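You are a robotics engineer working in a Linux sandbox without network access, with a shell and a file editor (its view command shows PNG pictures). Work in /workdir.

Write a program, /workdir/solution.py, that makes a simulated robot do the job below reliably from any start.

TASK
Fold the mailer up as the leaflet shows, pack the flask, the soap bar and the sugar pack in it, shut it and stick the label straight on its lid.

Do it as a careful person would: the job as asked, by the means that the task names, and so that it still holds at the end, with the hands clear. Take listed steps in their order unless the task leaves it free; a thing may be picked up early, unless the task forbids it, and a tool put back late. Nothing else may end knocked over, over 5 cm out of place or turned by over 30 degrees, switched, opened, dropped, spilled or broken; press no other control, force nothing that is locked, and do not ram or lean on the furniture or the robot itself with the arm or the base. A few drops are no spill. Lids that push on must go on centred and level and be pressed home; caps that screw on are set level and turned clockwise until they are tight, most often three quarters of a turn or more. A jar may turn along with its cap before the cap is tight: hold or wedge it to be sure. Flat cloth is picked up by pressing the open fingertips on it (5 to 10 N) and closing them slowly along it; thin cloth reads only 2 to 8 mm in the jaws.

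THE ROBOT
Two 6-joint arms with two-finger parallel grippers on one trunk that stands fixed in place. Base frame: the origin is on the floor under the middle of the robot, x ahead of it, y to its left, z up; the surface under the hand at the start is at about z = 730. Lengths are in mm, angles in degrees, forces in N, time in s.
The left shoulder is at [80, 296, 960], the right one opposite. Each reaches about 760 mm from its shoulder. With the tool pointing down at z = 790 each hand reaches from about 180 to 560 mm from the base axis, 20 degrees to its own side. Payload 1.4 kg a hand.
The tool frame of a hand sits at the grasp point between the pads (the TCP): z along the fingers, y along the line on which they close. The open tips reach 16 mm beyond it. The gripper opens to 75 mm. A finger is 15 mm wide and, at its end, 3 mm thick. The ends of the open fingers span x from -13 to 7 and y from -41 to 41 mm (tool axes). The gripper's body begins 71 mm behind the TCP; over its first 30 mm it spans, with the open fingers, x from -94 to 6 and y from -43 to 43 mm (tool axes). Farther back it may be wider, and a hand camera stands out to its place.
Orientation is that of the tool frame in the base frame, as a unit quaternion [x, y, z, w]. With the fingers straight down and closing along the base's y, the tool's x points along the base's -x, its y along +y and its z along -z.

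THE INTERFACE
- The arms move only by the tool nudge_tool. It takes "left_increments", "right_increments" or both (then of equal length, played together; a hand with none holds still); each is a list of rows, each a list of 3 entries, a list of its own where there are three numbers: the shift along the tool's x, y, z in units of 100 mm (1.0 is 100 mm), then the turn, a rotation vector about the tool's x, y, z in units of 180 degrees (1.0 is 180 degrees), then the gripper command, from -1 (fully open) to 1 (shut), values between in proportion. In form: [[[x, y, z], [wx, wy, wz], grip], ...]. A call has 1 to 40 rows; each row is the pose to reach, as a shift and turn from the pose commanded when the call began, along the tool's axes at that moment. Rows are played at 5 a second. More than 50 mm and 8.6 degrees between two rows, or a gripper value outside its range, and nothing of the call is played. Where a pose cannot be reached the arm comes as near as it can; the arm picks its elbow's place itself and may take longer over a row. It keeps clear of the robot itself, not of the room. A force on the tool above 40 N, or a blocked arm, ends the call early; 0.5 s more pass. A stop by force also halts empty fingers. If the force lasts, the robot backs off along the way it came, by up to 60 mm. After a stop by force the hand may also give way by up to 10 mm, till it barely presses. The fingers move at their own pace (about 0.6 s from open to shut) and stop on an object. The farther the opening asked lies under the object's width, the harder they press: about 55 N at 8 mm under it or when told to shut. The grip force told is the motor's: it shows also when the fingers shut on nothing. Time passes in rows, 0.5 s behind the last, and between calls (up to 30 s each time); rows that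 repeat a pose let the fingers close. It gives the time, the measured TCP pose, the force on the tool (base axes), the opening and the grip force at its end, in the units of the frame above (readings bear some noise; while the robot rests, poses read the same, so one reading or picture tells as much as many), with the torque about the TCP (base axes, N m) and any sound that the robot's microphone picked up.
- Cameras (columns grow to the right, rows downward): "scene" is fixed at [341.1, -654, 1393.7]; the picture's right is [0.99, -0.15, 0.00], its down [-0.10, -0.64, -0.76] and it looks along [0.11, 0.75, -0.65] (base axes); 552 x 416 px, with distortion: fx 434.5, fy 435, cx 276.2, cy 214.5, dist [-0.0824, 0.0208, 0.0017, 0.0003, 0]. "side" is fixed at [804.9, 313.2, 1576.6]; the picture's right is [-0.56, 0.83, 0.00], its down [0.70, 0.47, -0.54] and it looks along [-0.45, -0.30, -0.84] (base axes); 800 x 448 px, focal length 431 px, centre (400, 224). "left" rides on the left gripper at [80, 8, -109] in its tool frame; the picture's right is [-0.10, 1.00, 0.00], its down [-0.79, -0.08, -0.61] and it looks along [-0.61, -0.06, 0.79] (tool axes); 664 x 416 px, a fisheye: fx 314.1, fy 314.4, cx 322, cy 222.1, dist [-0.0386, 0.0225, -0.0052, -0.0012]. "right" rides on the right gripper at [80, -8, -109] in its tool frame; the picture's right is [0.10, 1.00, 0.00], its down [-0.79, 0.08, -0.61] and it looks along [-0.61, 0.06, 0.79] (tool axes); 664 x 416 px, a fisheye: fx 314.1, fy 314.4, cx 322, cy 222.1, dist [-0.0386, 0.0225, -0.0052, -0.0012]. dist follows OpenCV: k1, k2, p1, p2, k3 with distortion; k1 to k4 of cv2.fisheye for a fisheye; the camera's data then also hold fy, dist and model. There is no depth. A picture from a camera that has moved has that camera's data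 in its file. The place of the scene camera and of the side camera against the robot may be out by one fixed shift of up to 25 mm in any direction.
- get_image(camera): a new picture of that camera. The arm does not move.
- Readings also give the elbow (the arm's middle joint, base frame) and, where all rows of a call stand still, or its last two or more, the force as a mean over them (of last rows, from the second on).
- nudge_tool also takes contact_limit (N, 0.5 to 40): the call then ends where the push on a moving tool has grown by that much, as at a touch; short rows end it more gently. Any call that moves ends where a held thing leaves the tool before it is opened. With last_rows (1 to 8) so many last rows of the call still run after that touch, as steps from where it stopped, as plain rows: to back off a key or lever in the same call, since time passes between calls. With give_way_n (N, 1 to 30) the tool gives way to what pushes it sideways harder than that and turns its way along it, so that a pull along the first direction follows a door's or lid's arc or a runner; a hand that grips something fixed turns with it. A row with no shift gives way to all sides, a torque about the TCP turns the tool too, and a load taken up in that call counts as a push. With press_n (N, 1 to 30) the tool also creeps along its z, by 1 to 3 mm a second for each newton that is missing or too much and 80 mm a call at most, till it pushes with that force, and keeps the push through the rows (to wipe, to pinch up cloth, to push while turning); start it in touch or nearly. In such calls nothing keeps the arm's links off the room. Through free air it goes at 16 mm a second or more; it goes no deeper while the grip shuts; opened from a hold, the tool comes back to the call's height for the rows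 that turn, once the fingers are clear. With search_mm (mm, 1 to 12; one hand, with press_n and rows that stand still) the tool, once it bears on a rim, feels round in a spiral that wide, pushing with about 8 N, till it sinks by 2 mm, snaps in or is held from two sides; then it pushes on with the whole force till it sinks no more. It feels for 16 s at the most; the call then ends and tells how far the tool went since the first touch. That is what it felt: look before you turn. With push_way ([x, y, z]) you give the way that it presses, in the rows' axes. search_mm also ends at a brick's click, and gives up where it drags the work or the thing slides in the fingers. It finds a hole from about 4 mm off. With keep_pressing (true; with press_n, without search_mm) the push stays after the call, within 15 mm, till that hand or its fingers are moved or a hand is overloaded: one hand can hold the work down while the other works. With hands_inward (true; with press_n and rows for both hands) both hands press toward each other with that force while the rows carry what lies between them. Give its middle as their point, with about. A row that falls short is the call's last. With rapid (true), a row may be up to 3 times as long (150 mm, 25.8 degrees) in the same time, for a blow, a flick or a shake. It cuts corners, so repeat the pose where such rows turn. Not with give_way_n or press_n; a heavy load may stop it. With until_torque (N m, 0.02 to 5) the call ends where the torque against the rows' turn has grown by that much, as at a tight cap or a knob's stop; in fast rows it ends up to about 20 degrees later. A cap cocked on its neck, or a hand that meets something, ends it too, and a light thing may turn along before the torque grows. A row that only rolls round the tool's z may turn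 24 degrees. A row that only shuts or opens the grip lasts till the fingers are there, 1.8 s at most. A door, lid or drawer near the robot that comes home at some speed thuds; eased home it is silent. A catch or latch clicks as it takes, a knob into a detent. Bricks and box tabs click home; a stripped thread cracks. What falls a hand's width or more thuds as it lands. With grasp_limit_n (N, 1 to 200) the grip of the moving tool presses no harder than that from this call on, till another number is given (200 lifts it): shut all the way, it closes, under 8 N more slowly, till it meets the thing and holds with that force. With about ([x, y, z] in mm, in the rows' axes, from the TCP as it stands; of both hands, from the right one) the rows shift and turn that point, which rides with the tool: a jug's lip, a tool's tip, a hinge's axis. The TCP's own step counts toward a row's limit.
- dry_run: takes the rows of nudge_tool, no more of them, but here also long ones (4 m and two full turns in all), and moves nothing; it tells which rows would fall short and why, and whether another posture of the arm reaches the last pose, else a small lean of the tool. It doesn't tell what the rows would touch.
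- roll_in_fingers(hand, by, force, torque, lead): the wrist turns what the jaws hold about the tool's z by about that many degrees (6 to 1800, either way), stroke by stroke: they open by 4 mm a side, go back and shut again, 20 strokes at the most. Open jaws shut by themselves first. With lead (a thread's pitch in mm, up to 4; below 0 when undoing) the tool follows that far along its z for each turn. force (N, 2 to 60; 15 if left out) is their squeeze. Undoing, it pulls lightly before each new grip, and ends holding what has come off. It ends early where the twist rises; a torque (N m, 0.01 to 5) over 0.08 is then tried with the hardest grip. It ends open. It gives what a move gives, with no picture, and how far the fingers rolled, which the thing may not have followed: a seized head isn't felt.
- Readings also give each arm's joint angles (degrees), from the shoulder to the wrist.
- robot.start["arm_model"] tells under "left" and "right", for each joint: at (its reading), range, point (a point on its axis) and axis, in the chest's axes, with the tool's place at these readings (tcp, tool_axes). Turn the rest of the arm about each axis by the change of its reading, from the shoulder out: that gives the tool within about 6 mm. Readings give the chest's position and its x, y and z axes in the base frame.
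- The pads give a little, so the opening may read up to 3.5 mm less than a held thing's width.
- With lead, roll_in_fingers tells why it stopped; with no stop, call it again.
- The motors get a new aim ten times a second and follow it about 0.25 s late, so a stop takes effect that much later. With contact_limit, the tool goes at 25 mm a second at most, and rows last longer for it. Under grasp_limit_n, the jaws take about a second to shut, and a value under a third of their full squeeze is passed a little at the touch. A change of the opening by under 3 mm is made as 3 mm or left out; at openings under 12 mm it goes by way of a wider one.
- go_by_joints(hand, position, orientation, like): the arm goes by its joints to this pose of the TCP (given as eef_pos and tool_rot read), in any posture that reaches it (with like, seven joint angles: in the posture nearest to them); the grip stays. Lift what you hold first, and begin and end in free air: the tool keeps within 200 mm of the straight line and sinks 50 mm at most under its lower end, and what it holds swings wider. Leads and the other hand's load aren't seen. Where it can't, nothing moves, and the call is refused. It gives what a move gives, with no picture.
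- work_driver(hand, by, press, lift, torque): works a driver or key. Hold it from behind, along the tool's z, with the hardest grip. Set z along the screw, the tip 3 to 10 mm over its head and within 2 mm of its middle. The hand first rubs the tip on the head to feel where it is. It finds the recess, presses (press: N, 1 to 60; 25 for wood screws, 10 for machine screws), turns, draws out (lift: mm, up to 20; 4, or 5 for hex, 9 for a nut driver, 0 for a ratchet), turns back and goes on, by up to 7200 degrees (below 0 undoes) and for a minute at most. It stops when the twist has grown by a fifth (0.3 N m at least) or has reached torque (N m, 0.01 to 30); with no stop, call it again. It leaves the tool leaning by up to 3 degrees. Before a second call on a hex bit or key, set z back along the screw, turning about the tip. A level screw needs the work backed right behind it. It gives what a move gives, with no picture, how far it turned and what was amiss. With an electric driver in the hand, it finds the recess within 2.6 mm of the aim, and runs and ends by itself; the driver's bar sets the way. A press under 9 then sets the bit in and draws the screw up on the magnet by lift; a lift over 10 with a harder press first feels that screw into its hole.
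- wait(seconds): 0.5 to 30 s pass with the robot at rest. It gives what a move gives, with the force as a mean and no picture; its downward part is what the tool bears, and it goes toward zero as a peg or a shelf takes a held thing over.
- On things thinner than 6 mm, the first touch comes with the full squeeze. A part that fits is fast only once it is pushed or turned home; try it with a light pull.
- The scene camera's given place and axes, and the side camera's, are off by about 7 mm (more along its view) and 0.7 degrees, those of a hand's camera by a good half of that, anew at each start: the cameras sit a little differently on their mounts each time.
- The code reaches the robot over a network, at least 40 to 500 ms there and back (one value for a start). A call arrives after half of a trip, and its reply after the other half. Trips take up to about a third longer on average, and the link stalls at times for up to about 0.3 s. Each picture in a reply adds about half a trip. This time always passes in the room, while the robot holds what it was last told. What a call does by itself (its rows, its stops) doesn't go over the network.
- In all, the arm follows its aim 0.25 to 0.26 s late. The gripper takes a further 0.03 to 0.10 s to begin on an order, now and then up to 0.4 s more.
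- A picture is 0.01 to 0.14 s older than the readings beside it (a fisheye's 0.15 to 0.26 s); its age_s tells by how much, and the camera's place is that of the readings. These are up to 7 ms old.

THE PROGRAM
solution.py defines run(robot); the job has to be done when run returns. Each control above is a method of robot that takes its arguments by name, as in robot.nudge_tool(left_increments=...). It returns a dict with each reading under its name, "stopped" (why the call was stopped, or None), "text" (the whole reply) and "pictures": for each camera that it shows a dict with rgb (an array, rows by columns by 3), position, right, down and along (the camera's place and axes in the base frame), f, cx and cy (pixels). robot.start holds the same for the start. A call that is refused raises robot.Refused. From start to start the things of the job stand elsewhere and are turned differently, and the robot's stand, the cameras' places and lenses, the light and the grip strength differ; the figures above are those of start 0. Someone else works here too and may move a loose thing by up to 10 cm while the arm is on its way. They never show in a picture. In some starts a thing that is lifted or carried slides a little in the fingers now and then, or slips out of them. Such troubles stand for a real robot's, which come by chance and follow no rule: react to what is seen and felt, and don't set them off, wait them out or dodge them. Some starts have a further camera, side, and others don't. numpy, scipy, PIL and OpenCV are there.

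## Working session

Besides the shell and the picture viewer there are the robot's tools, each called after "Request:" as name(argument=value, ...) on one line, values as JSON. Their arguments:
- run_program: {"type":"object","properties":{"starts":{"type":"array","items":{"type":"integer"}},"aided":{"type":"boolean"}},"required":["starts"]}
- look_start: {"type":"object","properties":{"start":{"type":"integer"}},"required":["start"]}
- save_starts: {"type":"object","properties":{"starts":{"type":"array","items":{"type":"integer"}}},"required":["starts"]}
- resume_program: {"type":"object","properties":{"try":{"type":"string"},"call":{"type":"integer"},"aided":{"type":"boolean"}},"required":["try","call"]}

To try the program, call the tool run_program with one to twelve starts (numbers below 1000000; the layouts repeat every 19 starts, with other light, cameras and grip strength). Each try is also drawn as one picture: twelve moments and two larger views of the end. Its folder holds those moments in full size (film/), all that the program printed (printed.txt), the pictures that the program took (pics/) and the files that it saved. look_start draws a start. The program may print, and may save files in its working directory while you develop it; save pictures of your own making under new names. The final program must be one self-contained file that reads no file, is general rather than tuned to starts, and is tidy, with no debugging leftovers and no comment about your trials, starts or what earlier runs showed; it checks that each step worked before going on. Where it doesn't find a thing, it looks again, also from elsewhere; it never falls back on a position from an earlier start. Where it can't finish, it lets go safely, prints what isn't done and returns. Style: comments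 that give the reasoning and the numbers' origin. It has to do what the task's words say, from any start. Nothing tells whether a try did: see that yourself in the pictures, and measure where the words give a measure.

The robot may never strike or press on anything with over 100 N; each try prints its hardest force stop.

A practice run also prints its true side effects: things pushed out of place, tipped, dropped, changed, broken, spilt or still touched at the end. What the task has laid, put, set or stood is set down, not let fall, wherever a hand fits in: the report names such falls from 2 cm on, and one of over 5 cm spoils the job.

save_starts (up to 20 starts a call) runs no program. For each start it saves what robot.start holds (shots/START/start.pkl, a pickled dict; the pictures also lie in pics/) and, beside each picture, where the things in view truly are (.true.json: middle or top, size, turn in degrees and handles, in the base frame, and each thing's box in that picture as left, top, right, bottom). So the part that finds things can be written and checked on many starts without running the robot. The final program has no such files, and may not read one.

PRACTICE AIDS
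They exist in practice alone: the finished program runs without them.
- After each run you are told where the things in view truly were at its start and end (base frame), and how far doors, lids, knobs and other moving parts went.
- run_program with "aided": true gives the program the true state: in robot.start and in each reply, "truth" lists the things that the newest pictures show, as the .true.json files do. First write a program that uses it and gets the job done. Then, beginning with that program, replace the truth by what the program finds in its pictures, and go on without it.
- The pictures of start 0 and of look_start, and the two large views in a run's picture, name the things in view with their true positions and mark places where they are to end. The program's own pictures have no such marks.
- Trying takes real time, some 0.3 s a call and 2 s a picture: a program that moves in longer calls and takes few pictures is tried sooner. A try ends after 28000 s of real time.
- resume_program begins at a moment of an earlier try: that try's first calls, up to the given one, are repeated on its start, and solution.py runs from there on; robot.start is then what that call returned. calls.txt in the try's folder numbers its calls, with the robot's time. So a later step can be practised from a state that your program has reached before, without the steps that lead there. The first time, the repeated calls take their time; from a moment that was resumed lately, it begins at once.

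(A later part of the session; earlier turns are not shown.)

Request:
resume_program(try="007_start12", call=32, aided=true)

```text
start 12: the program ran to its end; ended at 181 s after 46 calls; force stops 0; side effects: po box is still touched; picture: runs/019_start12/film.png
truly, at the start (base frame, mm): mailer middle [333.0, 29.0, 731.0], turned -96.0 degrees; flask middle [311.0, 352.0, 740.0], turned 73.0 degrees; mailer inside top [337.0, 28.0, 733.0], turned -96.0 degrees; soap bar middle [614.0, 364.0, 740.0], turned 105.0 degrees; sugar pack middle [465.0, 290.0, 740.0], turned -25.0 degrees; label middle [519.0, -341.0, 805.0], turned -88.0 degrees; mailer left inner wall middle [355.0, 231.0, 731.0], turned to 0.0 degrees (shut 90.0, open 0.0); mailer right front ear middle [231.0, -87.0, 731.0], turned to -0.0 degrees (shut 90.0, open 0.0); mailer right outer wall middle [318.0, -106.0, 731.0], turned to -0.0 degrees (shut 90.0, open 0.0); mailer front wall middle [243.0, 38.0, 731.0], turned to 0.0 degrees (shut 90.0, open 0.0); mailer left wall top middle [351.0, 197.0, 731.0], turned to 0.0 degrees (shut 90.0, open 0.0); mailer right wall top middle [315.0, -140.0, 731.0], turned to 0.0 degrees (shut 90.0, open 0.0); mailer right inner wall middle [311.0, -174.0, 731.0], turned to 0.0 degrees (shut 90.0, open 0.0); mailer left outer wall middle [347.0, 163.0, 731.0], turned to -0.0 degrees (shut 90.0, open 0.0); mailer right back ear middle [408.0, -106.0, 731.0], turned to 0.0 degrees (shut 90.0, open 0.0); mailer back wall middle [423.0, 19.0, 731.0], turned to -0.0 degrees (shut 90.0, open 0.0)
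truly, at the end (base frame, mm): mailer middle [336.0, 32.0, 731.0], turned -96.0 degrees; flask middle [311.0, 352.0, 740.0], turned 73.0 degrees; mailer inside top [340.0, 31.0, 733.0], turned -96.0 degrees; soap bar middle [614.0, 364.0, 740.0], turned 105.0 degrees; sugar pack middle [465.0, 290.0, 740.0], turned -25.0 degrees; label middle [519.0, -341.0, 805.0], turned -88.0 degrees; mailer right outer wall middle [322.0, -102.0, 731.0], turned to 0.0 degrees (shut 90.0, open 0.0); mailer left outer wall middle [351.0, 166.0, 731.0], turned to -0.0 degrees (shut 90.0, open 0.0); mailer right wall top middle [319.0, -137.0, 731.0], turned to -0.0 degrees (shut 90.0, open 0.0); mailer left wall top middle [354.0, 201.0, 731.0], turned to -0.0 degrees (shut 90.0, open 0.0); mailer right front ear middle [234.0, -84.0, 732.0], turned to -0.0 degrees (shut 90.0, open 0.0); mailer right back ear middle [412.0, -103.0, 732.0], turned to 0.0 degrees (shut 90.0, open 0.0); mailer left inner wall middle [358.0, 235.0, 731.0], turned to 0.0 degrees (shut 90.0, open 0.0); mailer left front ear middle [261.0, 167.0, 732.0], turned to -0.0 degrees (shut 90.0, open 0.0); mailer left back ear middle [438.0, 148.0, 732.0], turned to 0.0 degrees (shut 90.0, open 0.0); mailer right inner wall middle [315.0, -171.0, 731.0], turned to 0.0 degrees (shut 90.0, open 0.0)
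truly, parts that move: mailer left inner wall turns from 90 (shut) to 0 (open) degrees: 0 at the start, 0 to 0 on the way, 0 at the end; mailer right front ear turns from 90 (shut) to 0 (open) degrees: -0 at the start, -0 to -0 on the way, -0 at the end; mailer right outer wall turns from 90 (shut) to 0 (open) degrees: -0 at the start, -0 to -0 on the way, 0 at the end; mailer front wall turns from 90 (shut) to 0 (open) degrees: 0 at the start, 0 to 0 on the way, 0 at the end; mailer left wall top turns from 90 (shut) to 0 (open) degrees: 0 at the start, 0 to 0 on the way, -0 at the end; mailer right wall top turns from 90 (shut) to 0 (open) degrees: 0 at the start, 0 to 0 on the way, -0 at the end; mailer right inner wall turns from 90 (shut) to 0 (open) degrees: 0 at the start, 0 to 0 on the way, 0 at the end; mailer left outer wall turns from 90 (shut) to 0 (open) degrees: -0 at the start, -0 to -0 on the way, -0 at the end
```

```bash
cd /workdir && cat runs/019*/log.txt; python3 tools/pics.py 19 scene 5 1.2 : 150,80,380,300
```

```text
[35] [80.6  1.8  5.6] [-1.5 -1.1 15.2] M[336.0, 32.0, 731.0] -96.0 t0 bw=-0 fw=0 low=0 l=0 rbe=0 rfe=0 riw=-0 rlw=0 row=0 rwt=-0
[39] (50, 'down') [-248.6   -0.9    0.1] [-6.4 -1.2  4. ] M[336.0, 32.0, 731.0] -96.0 t0 bw=-0 fw=0 liw=-0 low=0 lwt=-0 rbe=0 rfe=0 riw=-0 row=0 rwt=-0
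[42] (50, 'in2') [-239.2    0.1    0.2] [ 5.5  9.8 -1.2] M[336.0, 32.0, 731.0] -96.0 t0 bw=-0 fw=0 liw=0 low=0 lwt=0 rbe=0 rfe=0 riw=-0 row=0 rwt=-0
[45] (50, 'up') [-221.5   -1.3    9.6] [ 6.1  2.4 -4.5] M[336.0, 32.0, 731.0] -96.0 t0 bw=-0 fw=0 liw=0 low=0 lwt=-0 rbe=0 rfe=0 riw=-0 row=0 rwt=-0
[48] (50, 'under') [-200.4   -0.9   10.3] [ 5.9  3.2 -3.7] M[336.0, 32.0, 731.0] -96.0 t0 lbe=0 lfe=0 liw=0 low=0 lwt=-0 rbe=0 rfe=0 riw=-0 row=0 rwt=-0
[51] (50, 'under2') [-159.9   -0.1    5.3] [ 5.2  1.6 -4. ] M[336.0, 32.0, 731.0] -96.0 t0 lbe=0 lfe=0 liw=0 low=0 lwt=-0 rbe=0 rfe=0 riw=-0 row=0 rwt=-0
[51] MARK under
[54] (60, 'held') [-129.    -0.1   42.1] [ 6.1  3.1 -3.8] M[336.0, 32.0, 731.0] -96.0 t0 lbe=0 lfe=0 liw=0 low=0 lwt=-0 rbe=0 rfe=0 riw=-0 row=0 rwt=-0
[57] (60, 'free') [-152.4    1.6    9.9] [-5.2 -1.4  3.4] M[336.0, 32.0, 731.0] -96.0 t0 lbe=0 lfe=0 liw=0 low=0 lwt=-0 rbe=0 rfe=0 riw=-0 row=0 rwt=-0
[60] (90, 'held') [-101.7    0.3   53.1] [ 2.8  0.6 -2.5] M[336.0, 32.0, 731.0] -96.0 t0 lbe=0 lfe=0 liw=0 low=-0 lwt=-0 rbe=0 rfe=0 riw=-0 row=0 rwt=-0
[63] (90, 'free') [-153.8    2.1   13.8] [-5.5 -2.   2.4] M[336.0, 32.0, 731.0] -96.0 t0 lbe=0 lfe=0 liw=0 low=-0 lwt=-0 rbe=0 rfe=0 riw=0 row=0 rwt=-0
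[66] (120, 'held') [-78.7  -0.5  43.4] [-5.4  3.9  1. ] M[336.0, 32.0, 731.0] -96.0 t0 fw=0 lbe=0 lfe=0 low=-0 lwt=-0 rbe=0 rfe=0 riw=0 row=0 rwt=-0
[69] (120, 'free') [-139.7    1.4   36.4] [-6.8 -2.1  1.1] M[336.0, 32.0, 731.0] -96.0 t0 lbe=0 lfe=0 liw=0 low=-0 lwt=-0 rbe=0 rfe=0 riw=0 row=0 rwt=-0
[72] (150, 'held') [-56.8   0.9  25. ] [-6.4  4.9  1.6] M[336.0, 32.0, 731.0] -96.0 t0 bw=-0 fw=0 lfe=0 low=-0 lwt=-0 rbe=0 rfe=0 riw=0 row=0 rwt=-0
[75] (150, 'free') [-113.3    0.5   51. ] [-4.5 -1.1  1.8] M[336.0, 32.0, 731.0] -96.0 t0 lbe=0 lfe=0 liw=0 low=-0 lwt=-0 rbe=0 rfe=0 riw=0 row=0 rwt=-0
[78] later [-113.3    0.5   51. ] [-4.5 -1.1  1.8] M[336.0, 32.0, 731.0] -96.0 t0 lbe=0 lfe=-0 liw=0 low=-0 lwt=-0 rbe=0 rfe=-0 riw=0 row=0 rwt=-0
14
```

```bash
cd /workdir && cat > exp/p5.py <<'EOF'
def experiment(d):
    b = d.restore(); tr = b.tracker; M = tr.M; look = looker(d, b); L = b.arms['left']
    RH = M[:3,:3].T @ ori(60, 25)
    b.go('right', pose([330, -200, 900], ori(30, 0)), hand_at(M, [80, 0, 30], RH), opening=0)
    b.go('right', hand_at(M, [80, 0, 8], RH), hand_at(M, [80, 0, 4], RH), speed=5); b.go('right', hand_at(M, [80, 0, 4], RH), push=[0, 0, -10], hold=4)
    d.say(where(b, 'right', M), b.arms['right'].force, d.angles())
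    R = axes([0, 0, -1], [0, -1, 0]); sgn = -np.sign(R[0, 1])
    def T(lean, X, Z, o=75): return hand_at(M, [X, 0, Z], rot('y', -lean) @ R, [0, sgn * o / 2, 16])
    def st(tag, pic=True):
        b.picture('left'); a = d.angles()
        if pic: b.picture('scene')
        d.say(tag, L.width, where(b, 'left', M, [0, sgn * L.width / 2, 16]), L.force, a)
    lean = 50
    b.go('left', T(lean, -250, 40))
    b.go('left', T(lean, -248, 8), T(lean, -248, -2), speed=6)
    b.go('left', T(lean, -222, -1), speed=4); st((lean, 'in2'))
    b.go('left', T(lean, -200, 3), T(lean, -156, 3), speed=8); st((lean, 'under'))
    b.go('right', hand_at(M, [80, 0, 4], RH), push=[0, 0, 0]); b.go('right', hand_at(M, [90, 0, 40], RH), hand_at(M, [260, 0, 150], RH))
    def arc(t, o, r=53): return T(90 - t, -103.3 - r * np.cos(np.radians(t)) - 1.5 * np.sin(np.radians(t)), 1.5 + r * np.sin(np.radians(t)) - 1.5 * np.cos(np.radians(t)), o)
    b.go('left', arc(40, 75), speed=8); st('40')
    b.go('left', arc(40, 14), opening=[14], speed=8); b.go('left', arc(40, 3), opening=0, grasp_limit_n=10, hold=5); st('pinched')
    d.mark('pinched')
    now = 40
    for top in (60, 90, 120, 140):
        b.go('left', *[arc(t, 3) for t in np.arange(now, top + 1, 5)], speed=10); st((top, 'held'))
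        b.go('left', arc(top, 3), opening=75, hold=4)
        b.go('left', arc(top - 15, 3, 80), arc(top - 30, 3, 165)); st((top, 'free'))
        now = max(d.truth['mailer left outer wall']['now'], 40) if 'MOCK' not in globals() else top - 20
        if top == 140: break
        b.go('left', arc(now, 3, 165), arc(now, 3)); b.go('left', arc(now, 3), opening=0, hold=6)
    d.wait(seconds=20); st('later')
EOF
python3 tools/build.py p5 7 cal && python3 tools/mock.py
```

```text
resume 007_start12 call 32
    b.go('left', *[arc(t, 3) for t in np.arange(now, top + 1, 5)], speed=10); st((top, 'held'))
  File "solution.py", line 634, in go
    return self.move({hand: path}, {} if opening is None else {hand: opening},
                     {} if push is None else {hand: push}, **options)
  File "solution.py", line 618, in move
    raise Failure(f'the {hand} hand cannot reach {T[:3, 3].round()} {q.round()}')
sol.Failure: the left hand cannot reach [348.  88. 782.] [ 47.  68.  57.  86. 123.  48.]
```

```bash
cd /workdir && sed -i 's/(60, 90, 120, 140)/(60, 90, 110, 130)/; s/top == 140/top == 130/' exp/p5.py && python3 tools/build.py p5 7 cal && python3 tools/mock.py
```

```text
resume 007_start12 call 32
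mock ok, calls 57
```

Request:
resume_program(try="007_start12", call=32, aided=true)

```text
start 12: the program ran to its end; ended at 221 s after 57 calls; force stops 0; side effects: none; picture: runs/020_start12/film.png
truly, at the start (base frame, mm): mailer middle [333.0, 29.0, 731.0], turned -96.0 degrees; flask middle [311.0, 352.0, 740.0], turned 73.0 degrees; mailer inside top [337.0, 28.0, 733.0], turned -96.0 degrees; soap bar middle [614.0, 364.0, 740.0], turned 105.0 degrees; sugar pack middle [465.0, 290.0, 740.0], turned -25.0 degrees; label middle [519.0, -341.0, 805.0], turned -88.0 degrees; mailer left inner wall middle [355.0, 231.0, 731.0], turned to 0.0 degrees (shut 90.0, open 0.0); mailer right front ear middle [231.0, -87.0, 731.0], turned to -0.0 degrees (shut 90.0, open 0.0); mailer right outer wall middle [318.0, -106.0, 731.0], turned to -0.0 degrees (shut 90.0, open 0.0); mailer front wall middle [243.0, 38.0, 731.0], turned to 0.0 degrees (shut 90.0, open 0.0); mailer left wall top middle [351.0, 197.0, 731.0], turned to 0.0 degrees (shut 90.0, open 0.0); mailer right wall top middle [315.0, -140.0, 731.0], turned to 0.0 degrees (shut 90.0, open 0.0); mailer right inner wall middle [311.0, -174.0, 731.0], turned to 0.0 degrees (shut 90.0, open 0.0); mailer left outer wall middle [347.0, 163.0, 731.0], turned to -0.0 degrees (shut 90.0, open 0.0); mailer right back ear middle [408.0, -106.0, 731.0], turned to 0.0 degrees (shut 90.0, open 0.0); mailer back wall middle [423.0, 19.0, 731.0], turned to -0.0 degrees (shut 90.0, open 0.0)
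truly, at the end (base frame, mm): mailer middle [331.0, -30.0, 732.0], turned -97.0 degrees; flask middle [311.0, 352.0, 740.0], turned 73.0 degrees; mailer inside top [335.0, -30.0, 733.0], turned -97.0 degrees; soap bar middle [614.0, 364.0, 740.0], turned 105.0 degrees; sugar pack middle [465.0, 290.0, 740.0], turned -25.0 degrees; label middle [519.0, -341.0, 805.0], turned -88.0 degrees; mailer right inner wall middle [308.0, -233.0, 732.0], turned to 0.0 degrees (shut 90.0, open 0.0); mailer right wall top middle [312.0, -199.0, 732.0], turned to 0.0 degrees (shut 90.0, open 0.0); mailer left outer wall middle [347.0, 104.0, 732.0], turned to 0.1 degrees (shut 90.0, open 0.0); mailer right outer wall middle [316.0, -164.0, 732.0], turned to -0.0 degrees (shut 90.0, open 0.0); mailer left wall top middle [351.0, 139.0, 732.0], turned to 0.2 degrees (shut 90.0, open 0.0); mailer left inner wall middle [355.0, 173.0, 732.0], turned to 0.3 degrees (shut 90.0, open 0.0); mailer left front ear middle [257.0, 106.0, 732.0], turned to 0.0 degrees (shut 90.0, open 0.0); mailer right front ear middle [228.0, -145.0, 732.0], turned to 0.0 degrees (shut 90.0, open 0.0); mailer left back ear middle [434.0, 85.0, 732.0], turned to 0.0 degrees (shut 90.0, open 0.0); mailer right back ear middle [405.0, -166.0, 732.0], turned to 0.0 degrees (shut 90.0, open 0.0)
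truly, parts that move: mailer left inner wall turns from 90 (shut) to 0 (open) degrees: 0 at the start, 0 to 0.3 on the way, 0.3 at the end; mailer right front ear turns from 90 (shut) to 0 (open) degrees: -0 at the start, -0 to -0 on the way, 0 at the end; mailer right outer wall turns from 90 (shut) to 0 (open) degrees: -0 at the start, -0 to -0 on the way, -0 at the end; mailer front wall turns from 90 (shut) to 0 (open) degrees: 0 at the start, 0 to 0 on the way, 0 at the end; mailer left wall top turns from 90 (shut) to 0 (open) degrees: 0 at the start, 0 to 0.2 on the way, 0.2 at the end; mailer right wall top turns from 90 (shut) to 0 (open) degrees: 0 at the start, 0 to 0 on the way, 0 at the end; mailer right inner wall turns from 90 (shut) to 0 (open) degrees: 0 at the start, 0 to 0 on the way, 0 at the end; mailer left outer wall turns from 90 (shut) to 0 (open) degrees: -0 at the start, -0 to 0.1 on the way, 0.1 at the end
```

```bash
cd /workdir && cat runs/020*/log.txt; python3 tools/pics.py 20 scene 5 1.2 : 150,80,380,300
```

```text
[35] [83.2 -0.7  6.1] [-0.5 -0.4 10. ] M[333.0, 29.0, 731.0] -96.0 t0 bw=-0 fw=0 low=-0 l=-0 rbe=0 rfe=0 riw=-0 rlw=0 row=0 rwt=-0
[40] (50, 'in2') 74.9 [-234.5    7.3    1.6] [4.5 8.  0.2] M[333.0, 28.0, 731.0] -96.0 t0 fw=0 lbe=0 liw=0 low=0 lwt=-0 rbe=0 rfe=0 riw=-0 row=0 rwt=-0
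[43] (50, 'under') 74.9 [-201.3   25.4    1.9] [ 5.7 13.2  3.4] M[334.0, -3.0, 731.0] -99.0 t0 bw=-0 fw=0 lbe=0 liw=0 low=-0 lwt=0 rbe=0 rfe=0 row=0 rwt=0
[48] 40 74.9 [-146.6    0.6   34.7] [ 5.4  0.9 -3.6] M[331.0, -30.0, 732.0] -97.0 t0 lbe=0 lfe=0 liw=0 low=0 lwt=0 rbe=0 rfe=0 riw=0 row=-0 rwt=0
[52] pinched 0.0 [-144.9   -1.3   33.7] [-4.8 -2.4  2.5] M[331.0, -30.0, 732.0] -97.0 t0 lbe=0 lfe=0 liw=0 low=0 lwt=0 rbe=0 rfe=0 riw=0 row=-0 rwt=0
[52] MARK pinched
[55] (60, 'held') 0.0 [-129.1   -1.9   47.7] [ 3.3  0.4 -3. ] M[331.0, -30.0, 732.0] -97.0 t0 lbe=0 lfe=0 liw=0 low=0 lwt=0 rbe=0 rfe=0 riw=0 row=-0 rwt=0
[59] (60, 'free') 74.9 [-269.8   -0.3   50.8] [-6.2 -3.1  2.3] M[331.0, -30.0, 732.0] -97.0 t0 lbe=0 lfe=0 liw=0 low=0 lwt=0 rbe=0 rfe=0 riw=0 row=-0 rwt=0
[64] (90, 'held') 0.0 [-102.9   -2.2   54.6] [-7.   4.4  1.1] M[331.0, -30.0, 732.0] -97.0 t0 fw=0 lbe=0 lfe=0 liw=0 low=0 lwt=0 rfe=0 riw=0 row=-0 rwt=0
[68] (90, 'free') 74.9 [-219.2   -1.2  122.3] [-4.5 -0.9 -1. ] M[331.0, -30.0, 732.0] -97.0 t0 lbe=0 lfe=0 liw=0 low=0 lwt=0 rbe=0 rfe=0 riw=0 row=-0 rwt=0
[73] (110, 'held') 0.0 [-83.   -1.4  51.4] [-5.8  6.6  1.1] M[331.0, -30.0, 732.0] -97.0 t0 bw=-0 fw=0 lbe=0 lfe=0 liw=0 low=0 lwt=0 riw=0 row=-0 rwt=0
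[77] (110, 'free') 74.9 [-168.4    2.4  158.7] [-1.6  0.4 -3.8] M[331.0, -30.0, 732.0] -97.0 t0 lbe=0 lfe=0 liw=0 low=0 lwt=0 rbe=0 rfe=0 riw=0 row=-0 rwt=0
[82] (130, 'held') 0.0 [-68.   -0.4  43. ] [-6.   9.1  2.1] M[331.0, -30.0, 732.0] -97.0 t0 bw=-0 fw=0 lbe=0 lfe=0 liw=0 low=0 lwt=0 riw=0 row=-0 rwt=0
[86] (130, 'free') 74.9 [-112.    -1.9  172.5] [-1.3 -1.  -2.4] M[331.0, -30.0, 732.0] -97.0 t0 lbe=0 lfe=0 liw=0 low=0 lwt=0 rbe=0 rfe=0 riw=0 row=-0 rwt=0
[89] later 74.9 [-112.    -1.9  172.5] [-1.3 -1.  -2.4] M[331.0, -30.0, 732.0] -97.0 t0 lbe=0 lfe=0 liw=0 low=0 lwt=0 rbe=0 rfe=0 riw=0 row=-0 rwt=0
13
```

```bash
cd /workdir && sed -i "s/\['now'\]:.0f}/['now']:.1f}/; s/for n in sorted(s.fresh) if 'now' in s.truth\[n\])/for n in sorted(s.fresh) if abs(s.truth[n].get('now', 0)) > 0.25)/" src/dev.py && cat > exp/p6.py <<'EOF'
def experiment(d):
    b = d.restore(); tr = b.tracker; M = tr.M; look = looker(d, b); L = b.arms['left']
    RH = M[:3,:3].T @ ori(60, 25)
    b.go('right', pose([330, -200, 900], ori(30, 0)), hand_at(M, [80, 0, 30], RH), opening=0)
    b.go('right', hand_at(M, [80, 0, 8], RH), hand_at(M, [80, 0, 4], RH), speed=5); b.go('right', hand_at(M, [80, 0, 4], RH), push=[0, 0, -10], hold=4)
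    R = axes([0, 0, -1], [0, -1, 0]); sgn = -np.sign(R[0, 1])
    def T(lean, X, Z, o=75): return hand_at(M, [X, 0, Z], rot('y', -lean) @ R, [0, sgn * o / 2, 16])
    def st(tag, pic=False):
        b.picture('left'); a = d.angles()
        if pic: b.picture('scene')
        d.say(tag, where(b, 'left', M, [0, sgn * L.width / 2, 16]), L.force, a)
    lean = 15
    b.go('left', T(lean, -255, 40))
    def arc(t, r): return T(lean, -103.3 - r * np.cos(np.radians(t)), r * np.sin(np.radians(t)))
    b.go('left', T(lean, -248, 8), T(lean, -248, -2), speed=6)
    b.go('left', T(lean, -228, -2), speed=4); st('in')
    for t, r in ((5, 124), (10, 123), (15, 122), (20, 120)):
        lean = 15 + t
        b.go('left', arc(t, r), speed=4); st((t, r))
    b.go('left', arc(18, 160)); st('free')
    d.wait(seconds=10); st('later')
    lean = 50
    b.go('left', T(lean, -255, 15), T(lean, -250, 0), speed=10)
    b.go('left', T(lean, -225, 0), speed=5); st('in')
    b.go('left', T(lean, -205, 12), speed=5); st('in')
    b.go('left', T(lean, -156, 8), speed=8); st('under')
    b.go('right', hand_at(M, [80, 0, 4], RH), push=[0, 0, 0]); b.go('right', hand_at(M, [90, 0, 40], RH), hand_at(M, [260, 0, 150], RH))
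    def arc(t, o, r=53): return T(90 - t, -103.3 - r * np.cos(np.radians(t)) - 1.5 * np.sin(np.radians(t)), 1.5 + r * np.sin(np.radians(t)) - 1.5 * np.cos(np.radians(t)), o)
    b.go('left', arc(40, 75), speed=8); st('40')
    b.go('left', arc(40, 14), opening=[14], speed=8); b.go('left', arc(40, 3), opening=0, grasp_limit_n=10, hold=5); st('pinched')
    d.mark('pinched')
    if 'MOCK' not in globals() and L.width < 0.5 and d.truth['mailer left outer wall']['now'] < 5: return
    now = 40
    for top in (60, 90, 110, 130):
        b.go('left', *[arc(t, 3) for t in np.arange(now, top + 1, 5)], speed=10); st((top, 'held'), 1)
        b.go('left', arc(top, 3), opening=75, hold=4)
        b.go('left', arc(top - 15, 3, 80), arc(top - 30, 3, 165)); st((top, 'free'), 1)
        now = max(d.truth['mailer left outer wall']['now'], 40) if 'MOCK' not in globals() else top - 20
        if top == 130: break
        b.go('left', arc(now, 3, 165), arc(now, 3)); b.go('left', arc(now, 3), opening=0, hold=6)
    d.wait(seconds=20); st('later')
EOF
python3 tools/build.py p6 7 cal && python3 tools/mock.py
```

```text
resume 007_start12 call 32
mock ok, calls 69
```

Request:
resume_program(try="007_start12", call=32, aided=true)

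```text
start 12: the program ran to its end; ended at 154 s after 33 calls; force stops 0; side effects: none; picture: runs/021_start12/film.png
truly, at the start (base frame, mm): mailer middle [333.0, 29.0, 731.0], turned -96.0 degrees; flask middle [311.0, 352.0, 740.0], turned 73.0 degrees; mailer inside top [337.0, 28.0, 733.0], turned -96.0 degrees; soap bar middle [614.0, 364.0, 740.0], turned 105.0 degrees; sugar pack middle [465.0, 290.0, 740.0], turned -25.0 degrees; label middle [519.0, -341.0, 805.0], turned -88.0 degrees; mailer left inner wall middle [355.0, 231.0, 731.0], turned to 0.0 degrees (shut 90.0, open 0.0); mailer right front ear middle [231.0, -87.0, 731.0], turned to -0.0 degrees (shut 90.0, open 0.0); mailer right outer wall middle [318.0, -106.0, 731.0], turned to -0.0 degrees (shut 90.0, open 0.0); mailer front wall middle [243.0, 38.0, 731.0], turned to 0.0 degrees (shut 90.0, open 0.0); mailer left wall top middle [351.0, 197.0, 731.0], turned to 0.0 degrees (shut 90.0, open 0.0); mailer right wall top middle [315.0, -140.0, 731.0], turned to 0.0 degrees (shut 90.0, open 0.0); mailer right inner wall middle [311.0, -174.0, 731.0], turned to 0.0 degrees (shut 90.0, open 0.0); mailer left outer wall middle [347.0, 163.0, 731.0], turned to -0.0 degrees (shut 90.0, open 0.0); mailer right back ear middle [408.0, -106.0, 731.0], turned to 0.0 degrees (shut 90.0, open 0.0); mailer back wall middle [423.0, 19.0, 731.0], turned to -0.0 degrees (shut 90.0, open 0.0)
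truly, at the end (base frame, mm): mailer middle [333.0, -33.0, 732.0], turned -97.0 degrees; flask middle [311.0, 352.0, 740.0], turned 73.0 degrees; mailer inside top [337.0, -33.0, 733.0], turned -97.0 degrees; soap bar middle [614.0, 364.0, 740.0], turned 105.0 degrees; sugar pack middle [465.0, 290.0, 740.0], turned -25.0 degrees; label middle [519.0, -341.0, 805.0], turned -88.0 degrees; mailer left inner wall middle [359.0, 170.0, 732.0], turned to 0.5 degrees (shut 90.0, open 0.0); mailer left wall top middle [354.0, 136.0, 732.0], turned to 0.4 degrees (shut 90.0, open 0.0); mailer left outer wall middle [350.0, 101.0, 732.0], turned to 0.3 degrees (shut 90.0, open 0.0); mailer left front ear middle [260.0, 104.0, 732.0], turned to 0.0 degrees (shut 90.0, open 0.0); mailer left back ear middle [437.0, 81.0, 732.0], turned to 0.0 degrees (shut 90.0, open 0.0); mailer right inner wall middle [307.0, -235.0, 732.0], turned to 0.0 degrees (shut 90.0, open 0.0); mailer right wall top middle [311.0, -201.0, 732.0], turned to 0.0 degrees (shut 90.0, open 0.0); mailer right outer wall middle [316.0, -166.0, 732.0], turned to -0.0 degrees (shut 90.0, open 0.0); mailer right front ear middle [228.0, -146.0, 732.0], turned to 0.0 degrees (shut 90.0, open 0.0); mailer right back ear middle [405.0, -169.0, 732.0], turned to 0.0 degrees (shut 90.0, open 0.0)
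truly, parts that move: mailer left inner wall turns from 90 (shut) to 0 (open) degrees: 0 at the start, 0 to 2.8 on the way, 0.5 at the end; mailer right front ear turns from 90 (shut) to 0 (open) degrees: -0 at the start, -0 to -0 on the way, 0 at the end; mailer right outer wall turns from 90 (shut) to 0 (open) degrees: -0 at the start, -0 to -0 on the way, -0 at the end; mailer front wall turns from 90 (shut) to 0 (open) degrees: 0 at the start, 0 to 0 on the way, 0 at the end; mailer left wall top turns from 90 (shut) to 0 (open) degrees: 0 at the start, 0 to 3.2 on the way, 0.4 at the end; mailer right wall top turns from 90 (shut) to 0 (open) degrees: 0 at the start, 0 to 0 on the way, 0 at the end; mailer right inner wall turns from 90 (shut) to 0 (open) degrees: 0 at the start, 0 to 0 on the way, 0 at the end; mailer left outer wall turns from 90 (shut) to 0 (open) degrees: -0 at the start, -0 to 5.4 on the way, 0.3 at the end
```

```bash
cd /workdir && cat runs/021*/log.txt; python3 tools/pics.py 21 scene 4 1.2 : 150,80,380,300
```

```text
[39] in [-239.7    0.1    0. ] [5.3 3.4 1.3] M[333.0, 29.0, 731.0] -96.0 t0 
[41] (5, 124) [-234.7   -0.7    9.2] [ 0.5 -0.1 -3.8] M[333.0, 29.0, 731.0] -96.0 t0 liw=1.0 low=2.9 lwt=1.3
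[43] (10, 123) [-233.7   -1.2   19.1] [-1.1  1.  -5. ] M[333.0, 29.0, 731.0] -96.0 t0 liw=2.8 low=5.4 lwt=3.2
[45] (15, 122) [-221.5    0.6   31.7] [-1.1 -0.6 -3.9] M[333.0, 29.0, 731.0] -96.0 t0 liw=0.7 lwt=0.5
[47] (20, 120) [-216.3    0.1   40.2] [-4.  -2.1  0.5] M[333.0, 29.0, 731.0] -96.0 t0 liw=0.7 lwt=0.5
[49] free [-253.7    2.4   47.7] [-6.4 -3.   1.6] M[333.0, 29.0, 731.0] -96.0 t0 liw=0.7 lwt=0.5
[51] later [-253.7    2.4   47.7] [-6.4 -3.   1.6] M[333.0, 29.0, 731.0] -96.0 t0 liw=0.7 lwt=0.5
[54] in [-234.7    1.8    1.3] [ 5.8  8.3 -1.1] M[333.0, 28.0, 731.0] -96.0 t0 liw=0.6 lwt=0.5
[56] in [-230.9    8.8    3.1] [ 5.8 11.4 -3.3] M[335.0, 26.0, 731.0] -97.0 t0 liw=0.6 low=0.4 lwt=0.6
[58] under [-204.6   23.6    2.3] [ 5.6 13.9  0.1] M[336.0, 0.0, 732.0] -100.0 t0 liw=0.5 lwt=0.4
[62] 40 [-145.8   -0.7   33.7] [ 4.5  2.3 -3.7] M[333.0, -33.0, 732.0] -97.0 t0 liw=0.5 low=0.3 lwt=0.4
[65] pinched [-144.3    0.3   34.3] [-5.7 -2.3  2.2] M[333.0, -33.0, 732.0] -97.0 t0 liw=0.5 low=0.3 lwt=0.4
[65] MARK pinchedTraceback (most recent call last):
  File "/workdir/tools/pics.py", line 17, in <module>
    save(sheet(ims,n)); print(len(ims))
         ~~~~~^^^^^^^
  File "/workdir/tools/lib.py", line 11, in sheet
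    h=max(i.shape[0] for i in ims); w=max(i.shape[1] for i in ims)
ValueError: max() iterable argument is empty
```

```bash
cd /workdir && cat > exp/p7.py <<'EOF'
def experiment(d):
    b = d.restore(); tr = b.tracker; M = tr.M; look = looker(d, b); L = b.arms['left']
    RH = M[:3,:3].T @ ori(60, 25)
    b.go('right', pose([330, -200, 900], ori(30, 0)), hand_at(M, [50, 0, 30], RH), opening=0)
    b.go('right', hand_at(M, [50, 0, 8], RH), hand_at(M, [50, 0, 4], RH), speed=5); b.go('right', hand_at(M, [50, 0, 4], RH), push=[0, 0, -20], hold=4)
    R = axes([0, 0, -1], [0, -1, 0]); sgn = -np.sign(R[0, 1])
    def T(lean, X, Z, o=75): return hand_at(M, [X, 0, Z], rot('y', -lean) @ R, [0, sgn * o / 2, 16])
    def st(tag, pic=False):
        b.picture('left'); a = d.angles()
        if pic: b.picture('scene')
        d.say(tag, where(b, 'left', M, [0, sgn * L.width / 2, 16]), L.force, a)
    b.go('left', T(8, -255, 40))
    def arc(t, r=66): return T(8 - 0.6 * t, -170 - r * np.cos(np.radians(t)), r * np.sin(np.radians(t)))
    def F(t, f=4): return M[:3, :3] @ (f * np.array([np.cos(np.radians(t)), 0, -np.sin(np.radians(t))]) + 1.0 * (t > 0) * np.array([np.sin(np.radians(t)), 0, np.cos(np.radians(t))]))
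    b.go('left', T(8, -248, 8), T(8, -248, -1), speed=6)
    b.go('left', T(8, -236, -1), speed=4); b.go('left', T(8, -236, -1), push=F(0) + [0, 0, -1]); st('in')
    d.mark('in')
    for t in (8, 16, 25, 35, 45, 55, 65):
        b.go('left', arc(t), speed=4, push=F(t)); st(t, t > 40)
    b.go('left', arc(65), push=[0, 0, 0]); b.go('left', arc(65, 110)); st('free', 1)
    d.wait(seconds=10); st('later')
    d.mark('free')
EOF
python3 tools/build.py p7 7 cal && python3 tools/mock.py
```

```text
resume 007_start12 call 32
mock ok, calls 31
```

Request:
resume_program(try="007_start12", call=32, aided=true)

```text
start 12: the program ran to its end; ended at 142 s after 31 calls; force stops 0; side effects: po box is still touched; picture: runs/022_start12/film.png
truly, at the start (base frame, mm): mailer middle [333.0, 29.0, 731.0], turned -96.0 degrees; flask middle [311.0, 352.0, 740.0], turned 73.0 degrees; mailer inside top [337.0, 28.0, 733.0], turned -96.0 degrees; soap bar middle [614.0, 364.0, 740.0], turned 105.0 degrees; sugar pack middle [465.0, 290.0, 740.0], turned -25.0 degrees; label middle [519.0, -341.0, 805.0], turned -88.0 degrees; mailer left inner wall middle [355.0, 231.0, 731.0], turned to 0.0 degrees (shut 90.0, open 0.0); mailer right front ear middle [231.0, -87.0, 731.0], turned to -0.0 degrees (shut 90.0, open 0.0); mailer right outer wall middle [318.0, -106.0, 731.0], turned to -0.0 degrees (shut 90.0, open 0.0); mailer front wall middle [243.0, 38.0, 731.0], turned to 0.0 degrees (shut 90.0, open 0.0); mailer left wall top middle [351.0, 197.0, 731.0], turned to 0.0 degrees (shut 90.0, open 0.0); mailer right wall top middle [315.0, -140.0, 731.0], turned to 0.0 degrees (shut 90.0, open 0.0); mailer right inner wall middle [311.0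, -174.0, 731.0], turned to 0.0 degrees (shut 90.0, open 0.0); mailer left outer wall middle [347.0, 163.0, 731.0], turned to -0.0 degrees (shut 90.0, open 0.0); mailer right back ear middle [408.0, -106.0, 731.0], turned to 0.0 degrees (shut 90.0, open 0.0); mailer back wall middle [423.0, 19.0, 731.0], turned to -0.0 degrees (shut 90.0, open 0.0)
truly, at the end (base frame, mm): mailer middle [333.0, 28.0, 731.0], turned -96.0 degrees; flask middle [311.0, 352.0, 740.0], turned 73.0 degrees; mailer inside top [337.0, 28.0, 733.0], turned -96.0 degrees; soap bar middle [614.0, 364.0, 740.0], turned 105.0 degrees; sugar pack middle [465.0, 290.0, 740.0], turned -25.0 degrees; label middle [519.0, -341.0, 805.0], turned -88.0 degrees; mailer right outer wall middle [318.0, -106.0, 731.0], turned to 0.0 degrees (shut 90.0, open 0.0); mailer left wall top middle [351.0, 197.0, 732.0], turned to 5.9 degrees (shut 90.0, open 0.0); mailer left inner wall middle [355.0, 231.0, 735.0], turned to -1.6 degrees (shut 90.0, open 0.0); mailer left outer wall middle [347.0, 163.0, 732.0], turned to 0.0 degrees (shut 90.0, open 0.0); mailer front wall middle [243.0, 38.0, 731.0], turned to 0.0 degrees (shut 90.0, open 0.0); mailer right front ear middle [231.0, -87.0, 731.0], turned to 0.0 degrees (shut 90.0, open 0.0); mailer back wall middle [423.0, 19.0, 731.0], turned to 0.0 degrees (shut 90.0, open 0.0); mailer right wall top middle [315.0, -140.0, 731.0], turned to -0.0 degrees (shut 90.0, open 0.0); mailer right back ear middle [408.0, -106.0, 731.0], turned to 0.0 degrees (shut 90.0, open 0.0); mailer left back ear middle [435.0, 144.0, 732.0], turned to -0.0 degrees (shut 90.0, open 0.0)
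truly, parts that move: mailer left inner wall turns from 90 (shut) to 0 (open) degrees: 0 at the start, -1.6 to 14.1 on the way, -1.6 at the end; mailer right front ear turns from 90 (shut) to 0 (open) degrees: -0 at the start, -0 to -0 on the way, 0 at the end; mailer right outer wall turns from 90 (shut) to 0 (open) degrees: -0 at the start, -0 to -0 on the way, 0 at the end; mailer front wall turns from 90 (shut) to 0 (open) degrees: 0 at the start, 0 to 0 on the way, 0 at the end; mailer left wall top turns from 90 (shut) to 0 (open) degrees: 0 at the start, 0 to 14.6 on the way, 5.9 at the end; mailer right wall top turns from 90 (shut) to 0 (open) degrees: 0 at the start, 0 to 0 on the way, -0 at the end; mailer right inner wall turns from 90 (shut) to 0 (open) degrees: 0 at the start, 0 to 0 on the way, -0 at the end; mailer left outer wall turns from 90 (shut) to 0 (open) degrees: -0 at the start, -0 to 6.8 on the way, 0 at the end
```

```bash
cd /workdir && cat runs/022*/log.txt; python3 tools/pics.py 22 left 5 0.9 : 170,100,480,330
```

```text
[40] in [-235.3    1.1   -0.4] [1.  3.1 3.1] M[333.0, 29.0, 731.0] -96.0 t0 
[40] MARK in
[42] 8 [-233.3    0.6    9.3] [-0.1  5.7 -3.8] M[333.0, 29.0, 731.0] -96.0 t0 liw=1.5 low=2.8 lwt=1.7
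[44] 16 [-231.9    1.1   16.8] [ 0.2  5.6 -2.5] M[333.0, 29.0, 731.0] -96.0 t0 liw=3.4 low=4.1 lwt=3.7
[46] 25 [-229.8    0.6   26. ] [-5.2  7.4  1.2] M[333.0, 28.0, 731.0] -96.0 t0 liw=6.0 low=5.5 lwt=6.4
[48] 35 [-226.2    0.5   35.4] [-6.2  8.   3.1] M[333.0, 28.0, 731.0] -96.0 t0 liw=10.0 low=6.1 lwt=10.4
[51] 45 [-220.5    1.5   45.1] [-5.1  9.6  2.8] M[333.0, 28.0, 731.0] -96.0 t0 liw=14.1 low=6.8 lwt=14.6
[54] 55 [-194.1    1.3   45.9] [-5.7  4.8  1.7] M[333.0, 28.0, 731.0] -96.0 t0 liw=-1.6 lwt=5.9
[57] 65 [-180.1    4.8   46.4] [-6.   4.   1.3] M[333.0, 28.0, 731.0] -96.0 t0 liw=-1.6 lwt=5.9
[61] free [-213.9    3.9  102.6] [ 3.8 -4.2 -0.9] M[333.0, 28.0, 731.0] -96.0 t0 liw=-1.6 lwt=5.9
[63] later [-213.9    3.9  102.6] [ 3.8 -4.2 -0.9] M[333.0, 28.0, 731.0] -96.0 t0 liw=-1.6 lwt=5.9
[63] MARK free
10
```

```bash
cd /workdir && cat > exp/p8.py <<'EOF'
def experiment(d):
    b = d.restore(); tr = b.tracker; M = tr.M; look = looker(d, b); L = b.arms['left']
    RH = M[:3,:3].T @ ori(60, 25)
    R = axes([0, 0, -1], [0, -1, 0]); sgn = -np.sign(R[0, 1])
    def T(lean, X, Z, o=75): return hand_at(M, [X, 0, Z], rot('y', -lean) @ R, [0, sgn * o / 2, 16])
    def st(tag, pic=False):
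        b.picture('left'); a = d.angles()
        if pic: b.picture('scene')
        d.say(tag, L.width, where(b, 'left', M, [0, sgn * L.width / 2, 16]), L.force, a)
    lean = 55
    b.go('left', T(lean, -265, 50), T(lean, -255, 15)); b.go('left', T(lean, -250, 0), speed=6)
    b.go('left', T(lean, -228, 0), speed=5); st('in')
    b.go('left', T(lean, -205, 10), speed=5); st('in')
    b.go('left', T(lean, -156, 8), speed=8); st('under', 1)
    b.go('right', hand_at(M, [50, 0, 4], RH), push=[0, 0, 0]); b.go('right', hand_at(M, [60, 0, 40], RH), hand_at(M, [260, 0, 150], RH))
    def arc(t, o, r=53): return T(90 - t, -103.3 - r * np.cos(np.radians(t)) - 1.5 * np.sin(np.radians(t)), 1.5 + r * np.sin(np.radians(t)) - 1.5 * np.cos(np.radians(t)), o)
    b.go('left', arc(40, 75), speed=8); st('40')
    b.go('left', arc(40, 14), opening=[14], speed=8); b.go('left', arc(40, 3), opening=0, grasp_limit_n=15, hold=5); st('pinched', 1)
    d.mark('pinched')
    if 'MOCK' not in globals() and L.width < 0.5 and d.truth['mailer left outer wall']['now'] < 5: return
    now = 40
    for top in (60, 90, 110, 130):
        b.go('left', *[arc(t, 3) for t in np.arange(now, top + 1, 5)], speed=10); st((top, 'held'), 1)
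        b.go('left', arc(top, 3), opening=75, hold=4)
        b.go('left', arc(top - 15, 3, 80), arc(top - 30, 3, 165)); st((top, 'free'), 1)
        now = max(d.truth['mailer left outer wall']['now'], 40) if 'MOCK' not in globals() else top - 20
        if top == 130: break
        b.go('left', arc(now, 3, 165), arc(now, 3)); b.go('left', arc(now, 3), opening=0, hold=6)
    d.wait(seconds=20); st('later')
EOF
python3 tools/build.py p8 22 free && python3 tools/mock.py
```

```text
resume 022_start12 call 63
mock ok, calls 53
```

Request:
resume_program(try="022_start12", call=63, aided=true)

```text
start 12: the program ran to its end; ended at 273 s after 53 calls; force stops 0; side effects: none; picture: runs/023_start12/film.png
truly, at the start (base frame, mm): mailer middle [333.0, 29.0, 731.0], turned -96.0 degrees; flask middle [311.0, 352.0, 740.0], turned 73.0 degrees; mailer inside top [337.0, 28.0, 733.0], turned -96.0 degrees; soap bar middle [614.0, 364.0, 740.0], turned 105.0 degrees; sugar pack middle [465.0, 290.0, 740.0], turned -25.0 degrees; label middle [519.0, -341.0, 805.0], turned -88.0 degrees; mailer left inner wall middle [355.0, 231.0, 731.0], turned to 0.0 degrees (shut 90.0, open 0.0); mailer right front ear middle [231.0, -87.0, 731.0], turned to -0.0 degrees (shut 90.0, open 0.0); mailer right outer wall middle [318.0, -106.0, 731.0], turned to -0.0 degrees (shut 90.0, open 0.0); mailer front wall middle [243.0, 38.0, 731.0], turned to 0.0 degrees (shut 90.0, open 0.0); mailer left wall top middle [351.0, 197.0, 731.0], turned to 0.0 degrees (shut 90.0, open 0.0); mailer right wall top middle [315.0, -140.0, 731.0], turned to 0.0 degrees (shut 90.0, open 0.0); mailer right inner wall middle [311.0, -174.0, 731.0], turned to 0.0 degrees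 (shut 90.0, open 0.0); mailer left outer wall middle [347.0, 163.0, 731.0], turned to -0.0 degrees (shut 90.0, open 0.0); mailer right back ear middle [408.0, -106.0, 731.0], turned to 0.0 degrees (shut 90.0, open 0.0); mailer back wall middle [423.0, 19.0, 731.0], turned to -0.0 degrees (shut 90.0, open 0.0)
truly, at the end (base frame, mm): mailer middle [331.0, -63.0, 732.0], turned -95.0 degrees; flask middle [311.0, 352.0, 740.0], turned 73.0 degrees; mailer inside top [335.0, -63.0, 733.0], turned -95.0 degrees; soap bar middle [614.0, 364.0, 740.0], turned 105.0 degrees; sugar pack middle [465.0, 290.0, 740.0], turned -25.0 degrees; label middle [519.0, -341.0, 805.0], turned -88.0 degrees; mailer right wall top middle [317.0, -232.0, 732.0], turned to 1.2 degrees (shut 90.0, open 0.0); mailer right inner wall middle [314.0, -266.0, 734.0], turned to 1.2 degrees (shut 90.0, open 0.0); mailer right outer wall middle [320.0, -197.0, 732.0], turned to 0.6 degrees (shut 90.0, open 0.0); mailer left inner wall middle [348.0, 139.0, 741.0], turned to 1.0 degrees (shut 90.0, open 0.0); mailer left wall top middle [345.0, 106.0, 732.0], turned to 14.4 degrees (shut 90.0, open 0.0); mailer left outer wall middle [342.0, 72.0, 732.0], turned to -0.1 degrees (shut 90.0, open 0.0); mailer right front ear middle [232.0, -181.0, 732.0], turned to 0.9 degrees (shut 90.0, open 0.0); mailer right back ear middle [409.0, -196.0, 732.0], turned to 1.3 degrees (shut 90.0, open 0.0); mailer left front ear middle [252.0, 70.0, 732.0], turned to -0.0 degrees (shut 90.0, open 0.0); mailer left back ear middle [430.0, 56.0, 732.0], turned to 0.0 degrees (shut 90.0, open 0.0)
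truly, parts that move: mailer left inner wall turns from 90 (shut) to 0 (open) degrees: 0 at the start, -1.6 to 14.1 on the way, 1 at the end; mailer right front ear turns from 90 (shut) to 0 (open) degrees: -0 at the start, -0 to 0.9 on the way, 0.9 at the end; mailer right outer wall turns from 90 (shut) to 0 (open) degrees: -0 at the start, -0 to 3.2 on the way, 0.6 at the end; mailer front wall turns from 90 (shut) to 0 (open) degrees: 0 at the start, 0 to 0 on the way, 0 at the end; mailer left wall top turns from 90 (shut) to 0 (open) degrees: 0 at the start, 0 to 33.2 on the way, 14.4 at the end; mailer right wall top turns from 90 (shut) to 0 (open) degrees: 0 at the start, 0 to 1.5 on the way, 1.2 at the end; mailer right inner wall turns from 90 (shut) to 0 (open) degrees: 0 at the start, 0 to 1.3 on the way, 1.2 at the end; mailer left outer wall turns from 90 (shut) to 0 (open) degrees: -0 at the start, -0.1 to 14.3 on the way, -0.1 at the end
```

```bash
cd /workdir && cat runs/023*/log.txt; python3 tools/pics.py 23 scene 5 1.2 : 150,80,380,300
```

```text
[67] in 74.9 [-231.2    0.5    1.6] [ 5.9  5.  -2.4] M[333.0, 28.0, 731.0] -96.0 t0 liw=-1.1 lwt=6.1
[69] in 74.9 [-219.8   -1.1    6.6] [ 4.8 10.  -2. ] M[333.0, 28.0, 731.0] -96.0 t0 liw=2.9 lwt=11.5
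[72] under 74.9 [-159.7   -2.1    3.2] [ 4.9  3.  -4.1] M[336.0, 24.0, 731.0] -99.0 t0 liw=5.2 low=10.1 lwt=15.1
[76] 40 74.9 [-144.5   -2.1   34.5] [ 6.4  2.4 -2.2] M[334.0, 6.0, 753.0] -98.0 t8 liw=3.2 low=4.9 lwt=11.8 riw=1.0 row=3.2 rwt=1.3
[80] pinched 2.6 [-144.1    0.5   35.6] [-3.4 -2.   3.2] M[337.0, 2.0, 743.0] -98.0 t4 liw=5.1 low=9.9 lwt=20.5 riw=1.2 row=1.9 rwt=1.5
[80] MARK pinched
[83] (60, 'held') 2.6 [-128.7    0.6   48. ] [ 2.7  0.6 -2.9] M[336.0, -10.0, 746.0] -98.0 t6 liw=6.0 low=14.3 lwt=33.2 riw=1.2 row=2.8 rwt=1.4
[87] (60, 'free') 74.9 [-270.4   -0.1   50.1] [-6.9 -3.8  2.4] M[332.0, -35.0, 732.0] -97.0 t0 liw=1.1 lwt=14.5 rbe=1.3 rfe=0.9 riw=1.3 row=0.8 rwt=1.3
[92] (90, 'held') 0.0 [-103.5   -0.6   54.2] [-6.4  3.7  0.4] M[331.0, -63.0, 732.0] -95.0 t0 liw=1.0 lwt=14.4 rbe=1.3 rfe=0.9 riw=1.2 row=0.6 rwt=1.2
[96] (90, 'free') 74.9 [-220.3    1.3  124.8] [-5.1 -1.2 -1.6] M[331.0, -63.0, 732.0] -95.0 t0 liw=1.0 lwt=14.4 rbe=1.3 rfe=0.9 riw=1.2 row=0.6 rwt=1.2
[101] (110, 'held') 0.0 [-84.1  -0.6  52.9] [-5.9  6.8  0.6] M[331.0, -63.0, 732.0] -95.0 t0 liw=1.0 lwt=14.4 rbe=1.3 rfe=0.9 riw=1.2 row=0.6 rwt=1.2
[105] (110, 'free') 74.9 [-170.5    0.6  158.9] [-0.2 -0.5 -3.7] M[331.0, -63.0, 732.0] -95.0 t0 liw=1.0 lwt=14.4 rbe=1.3 rfe=0.9 riw=1.2 row=0.6 rwt=1.2
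[110] (130, 'held') 0.0 [-67.9  -1.   39.9] [-6.9  8.8  0.9] M[331.0, -63.0, 732.0] -95.0 t0 liw=1.0 lwt=14.4 riw=1.2 row=0.6 rwt=1.2
[114] (130, 'free') 74.9 [-111.7   -1.1  172.2] [ 1.4 -1.4 -2.7] M[331.0, -63.0, 732.0] -95.0 t0 liw=1.0 lwt=14.4 rbe=1.3 rfe=0.9 riw=1.2 row=0.6 rwt=1.2
[116] later 74.9 [-111.7   -1.1  172.2] [ 1.4 -1.4 -2.7] M[331.0, -63.0, 732.0] -95.0 t0 liw=1.0 lwt=14.4 rbe=1.3 rfe=0.9 riw=1.2 row=0.6 rwt=1.2
10
```

View /workdir/v/a.png

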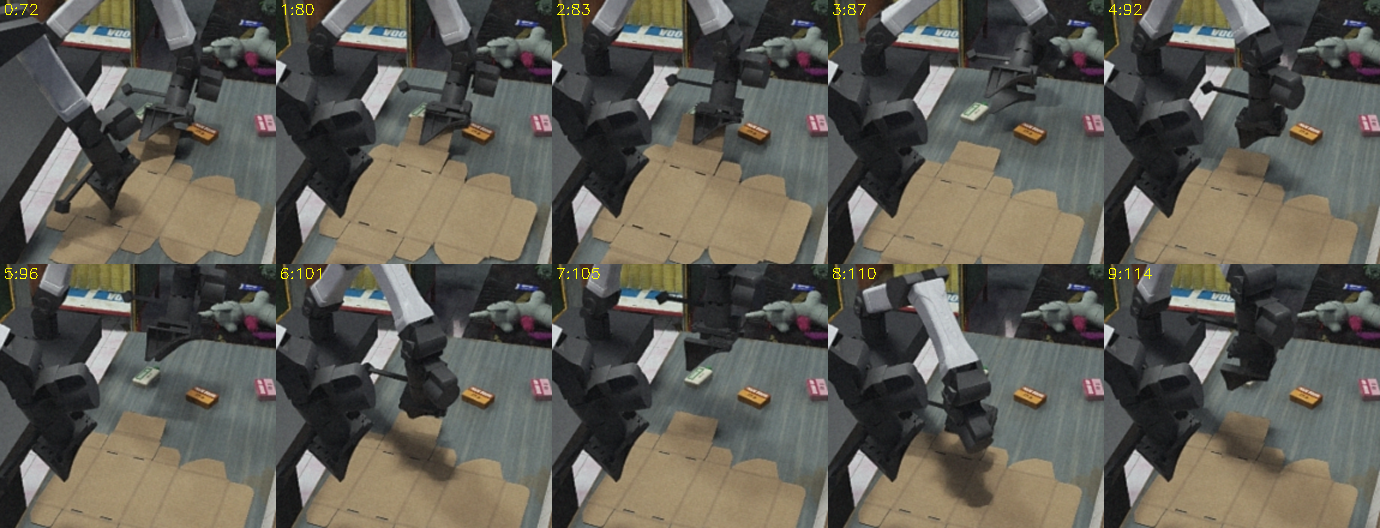

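```bash
cd /workdir && cat > exp/p8.py <<'EOF'
def experiment(d):
    b = d.restore(); tr = b.tracker; M = tr.M; look = looker(d, b); L = b.arms['left']
    RH = M[:3,:3].T @ ori(60, 25)
    R = axes([0, 0, -1], [0, -1, 0]); sgn = -np.sign(R[0, 1])
    def T(lean, X, Z, o=75): return hand_at(M, [X, 0, Z], rot('y', -lean) @ R, [0, sgn * o / 2, 16])
    def st(tag, pic=False):
        b.picture('left'); a = d.angles()
        if pic: b.picture('scene')
        d.say(tag, L.width, where(b, 'left', M, [0, sgn * L.width / 2, 16]), L.force, a)
    lean = 55
    b.go('left', T(lean, -265, 50), T(lean, -255, 15)); b.go('left', T(lean, -250, 0), speed=6)
    b.go('left', T(lean, -230, 0), speed=5); st('in')
    b.go('left', T(lean, -215, 25), speed=5); st('in')
    b.go('left', T(lean, -156, 12), speed=8); st('under', 1)
    def arc(t, o, r=53): return T(90 - t, -103.3 - r * np.cos(np.radians(t)) - 1.5 * np.sin(np.radians(t)), 1.5 + r * np.sin(np.radians(t)) - 1.5 * np.cos(np.radians(t)), o)
    b.go('left', arc(40, 75), speed=8); st('40')
    now = 40
    for top in (45, 65, 90, 130):
        b.go('left', arc(now, 14), opening=[14], speed=8); b.go('left', arc(now, 3), opening=0, grasp_limit_n=40, hold=5); st('pinched', 1)
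        if top == 130:
            b.go('right', hand_at(M, [50, 0, 4], RH), push=[0, 0, 0]); b.go('right', hand_at(M, [60, 0, 40], RH), hand_at(M, [260, 0, 150], RH))
        b.go('left', *[arc(t, 3) for t in np.arange(now, top + 1, 5)], speed=10); st((top, 'held'), 1)
        b.go('left', arc(top, 3), opening=75, hold=4)
        b.go('left', arc(max(top - 15, 35), 3, 80), arc(max(top - 40, 25), 3, 160)); st((top, 'free'), 1)
        if top == 130: break
        a = d.truth['mailer left outer wall']['now']; now = max(5 * round(a / 5), 40)
        b.go('left', arc(max(a, 25), 40, 160), arc(max(a, 25), 55, 53), arc(now, 75), speed=10)
    d.wait(seconds=20); st('later')
EOF
python3 tools/build.py p8 22 free && python3 tools/mock.py
```

```text
resume 022_start12 call 63
mock ok, calls 62
```

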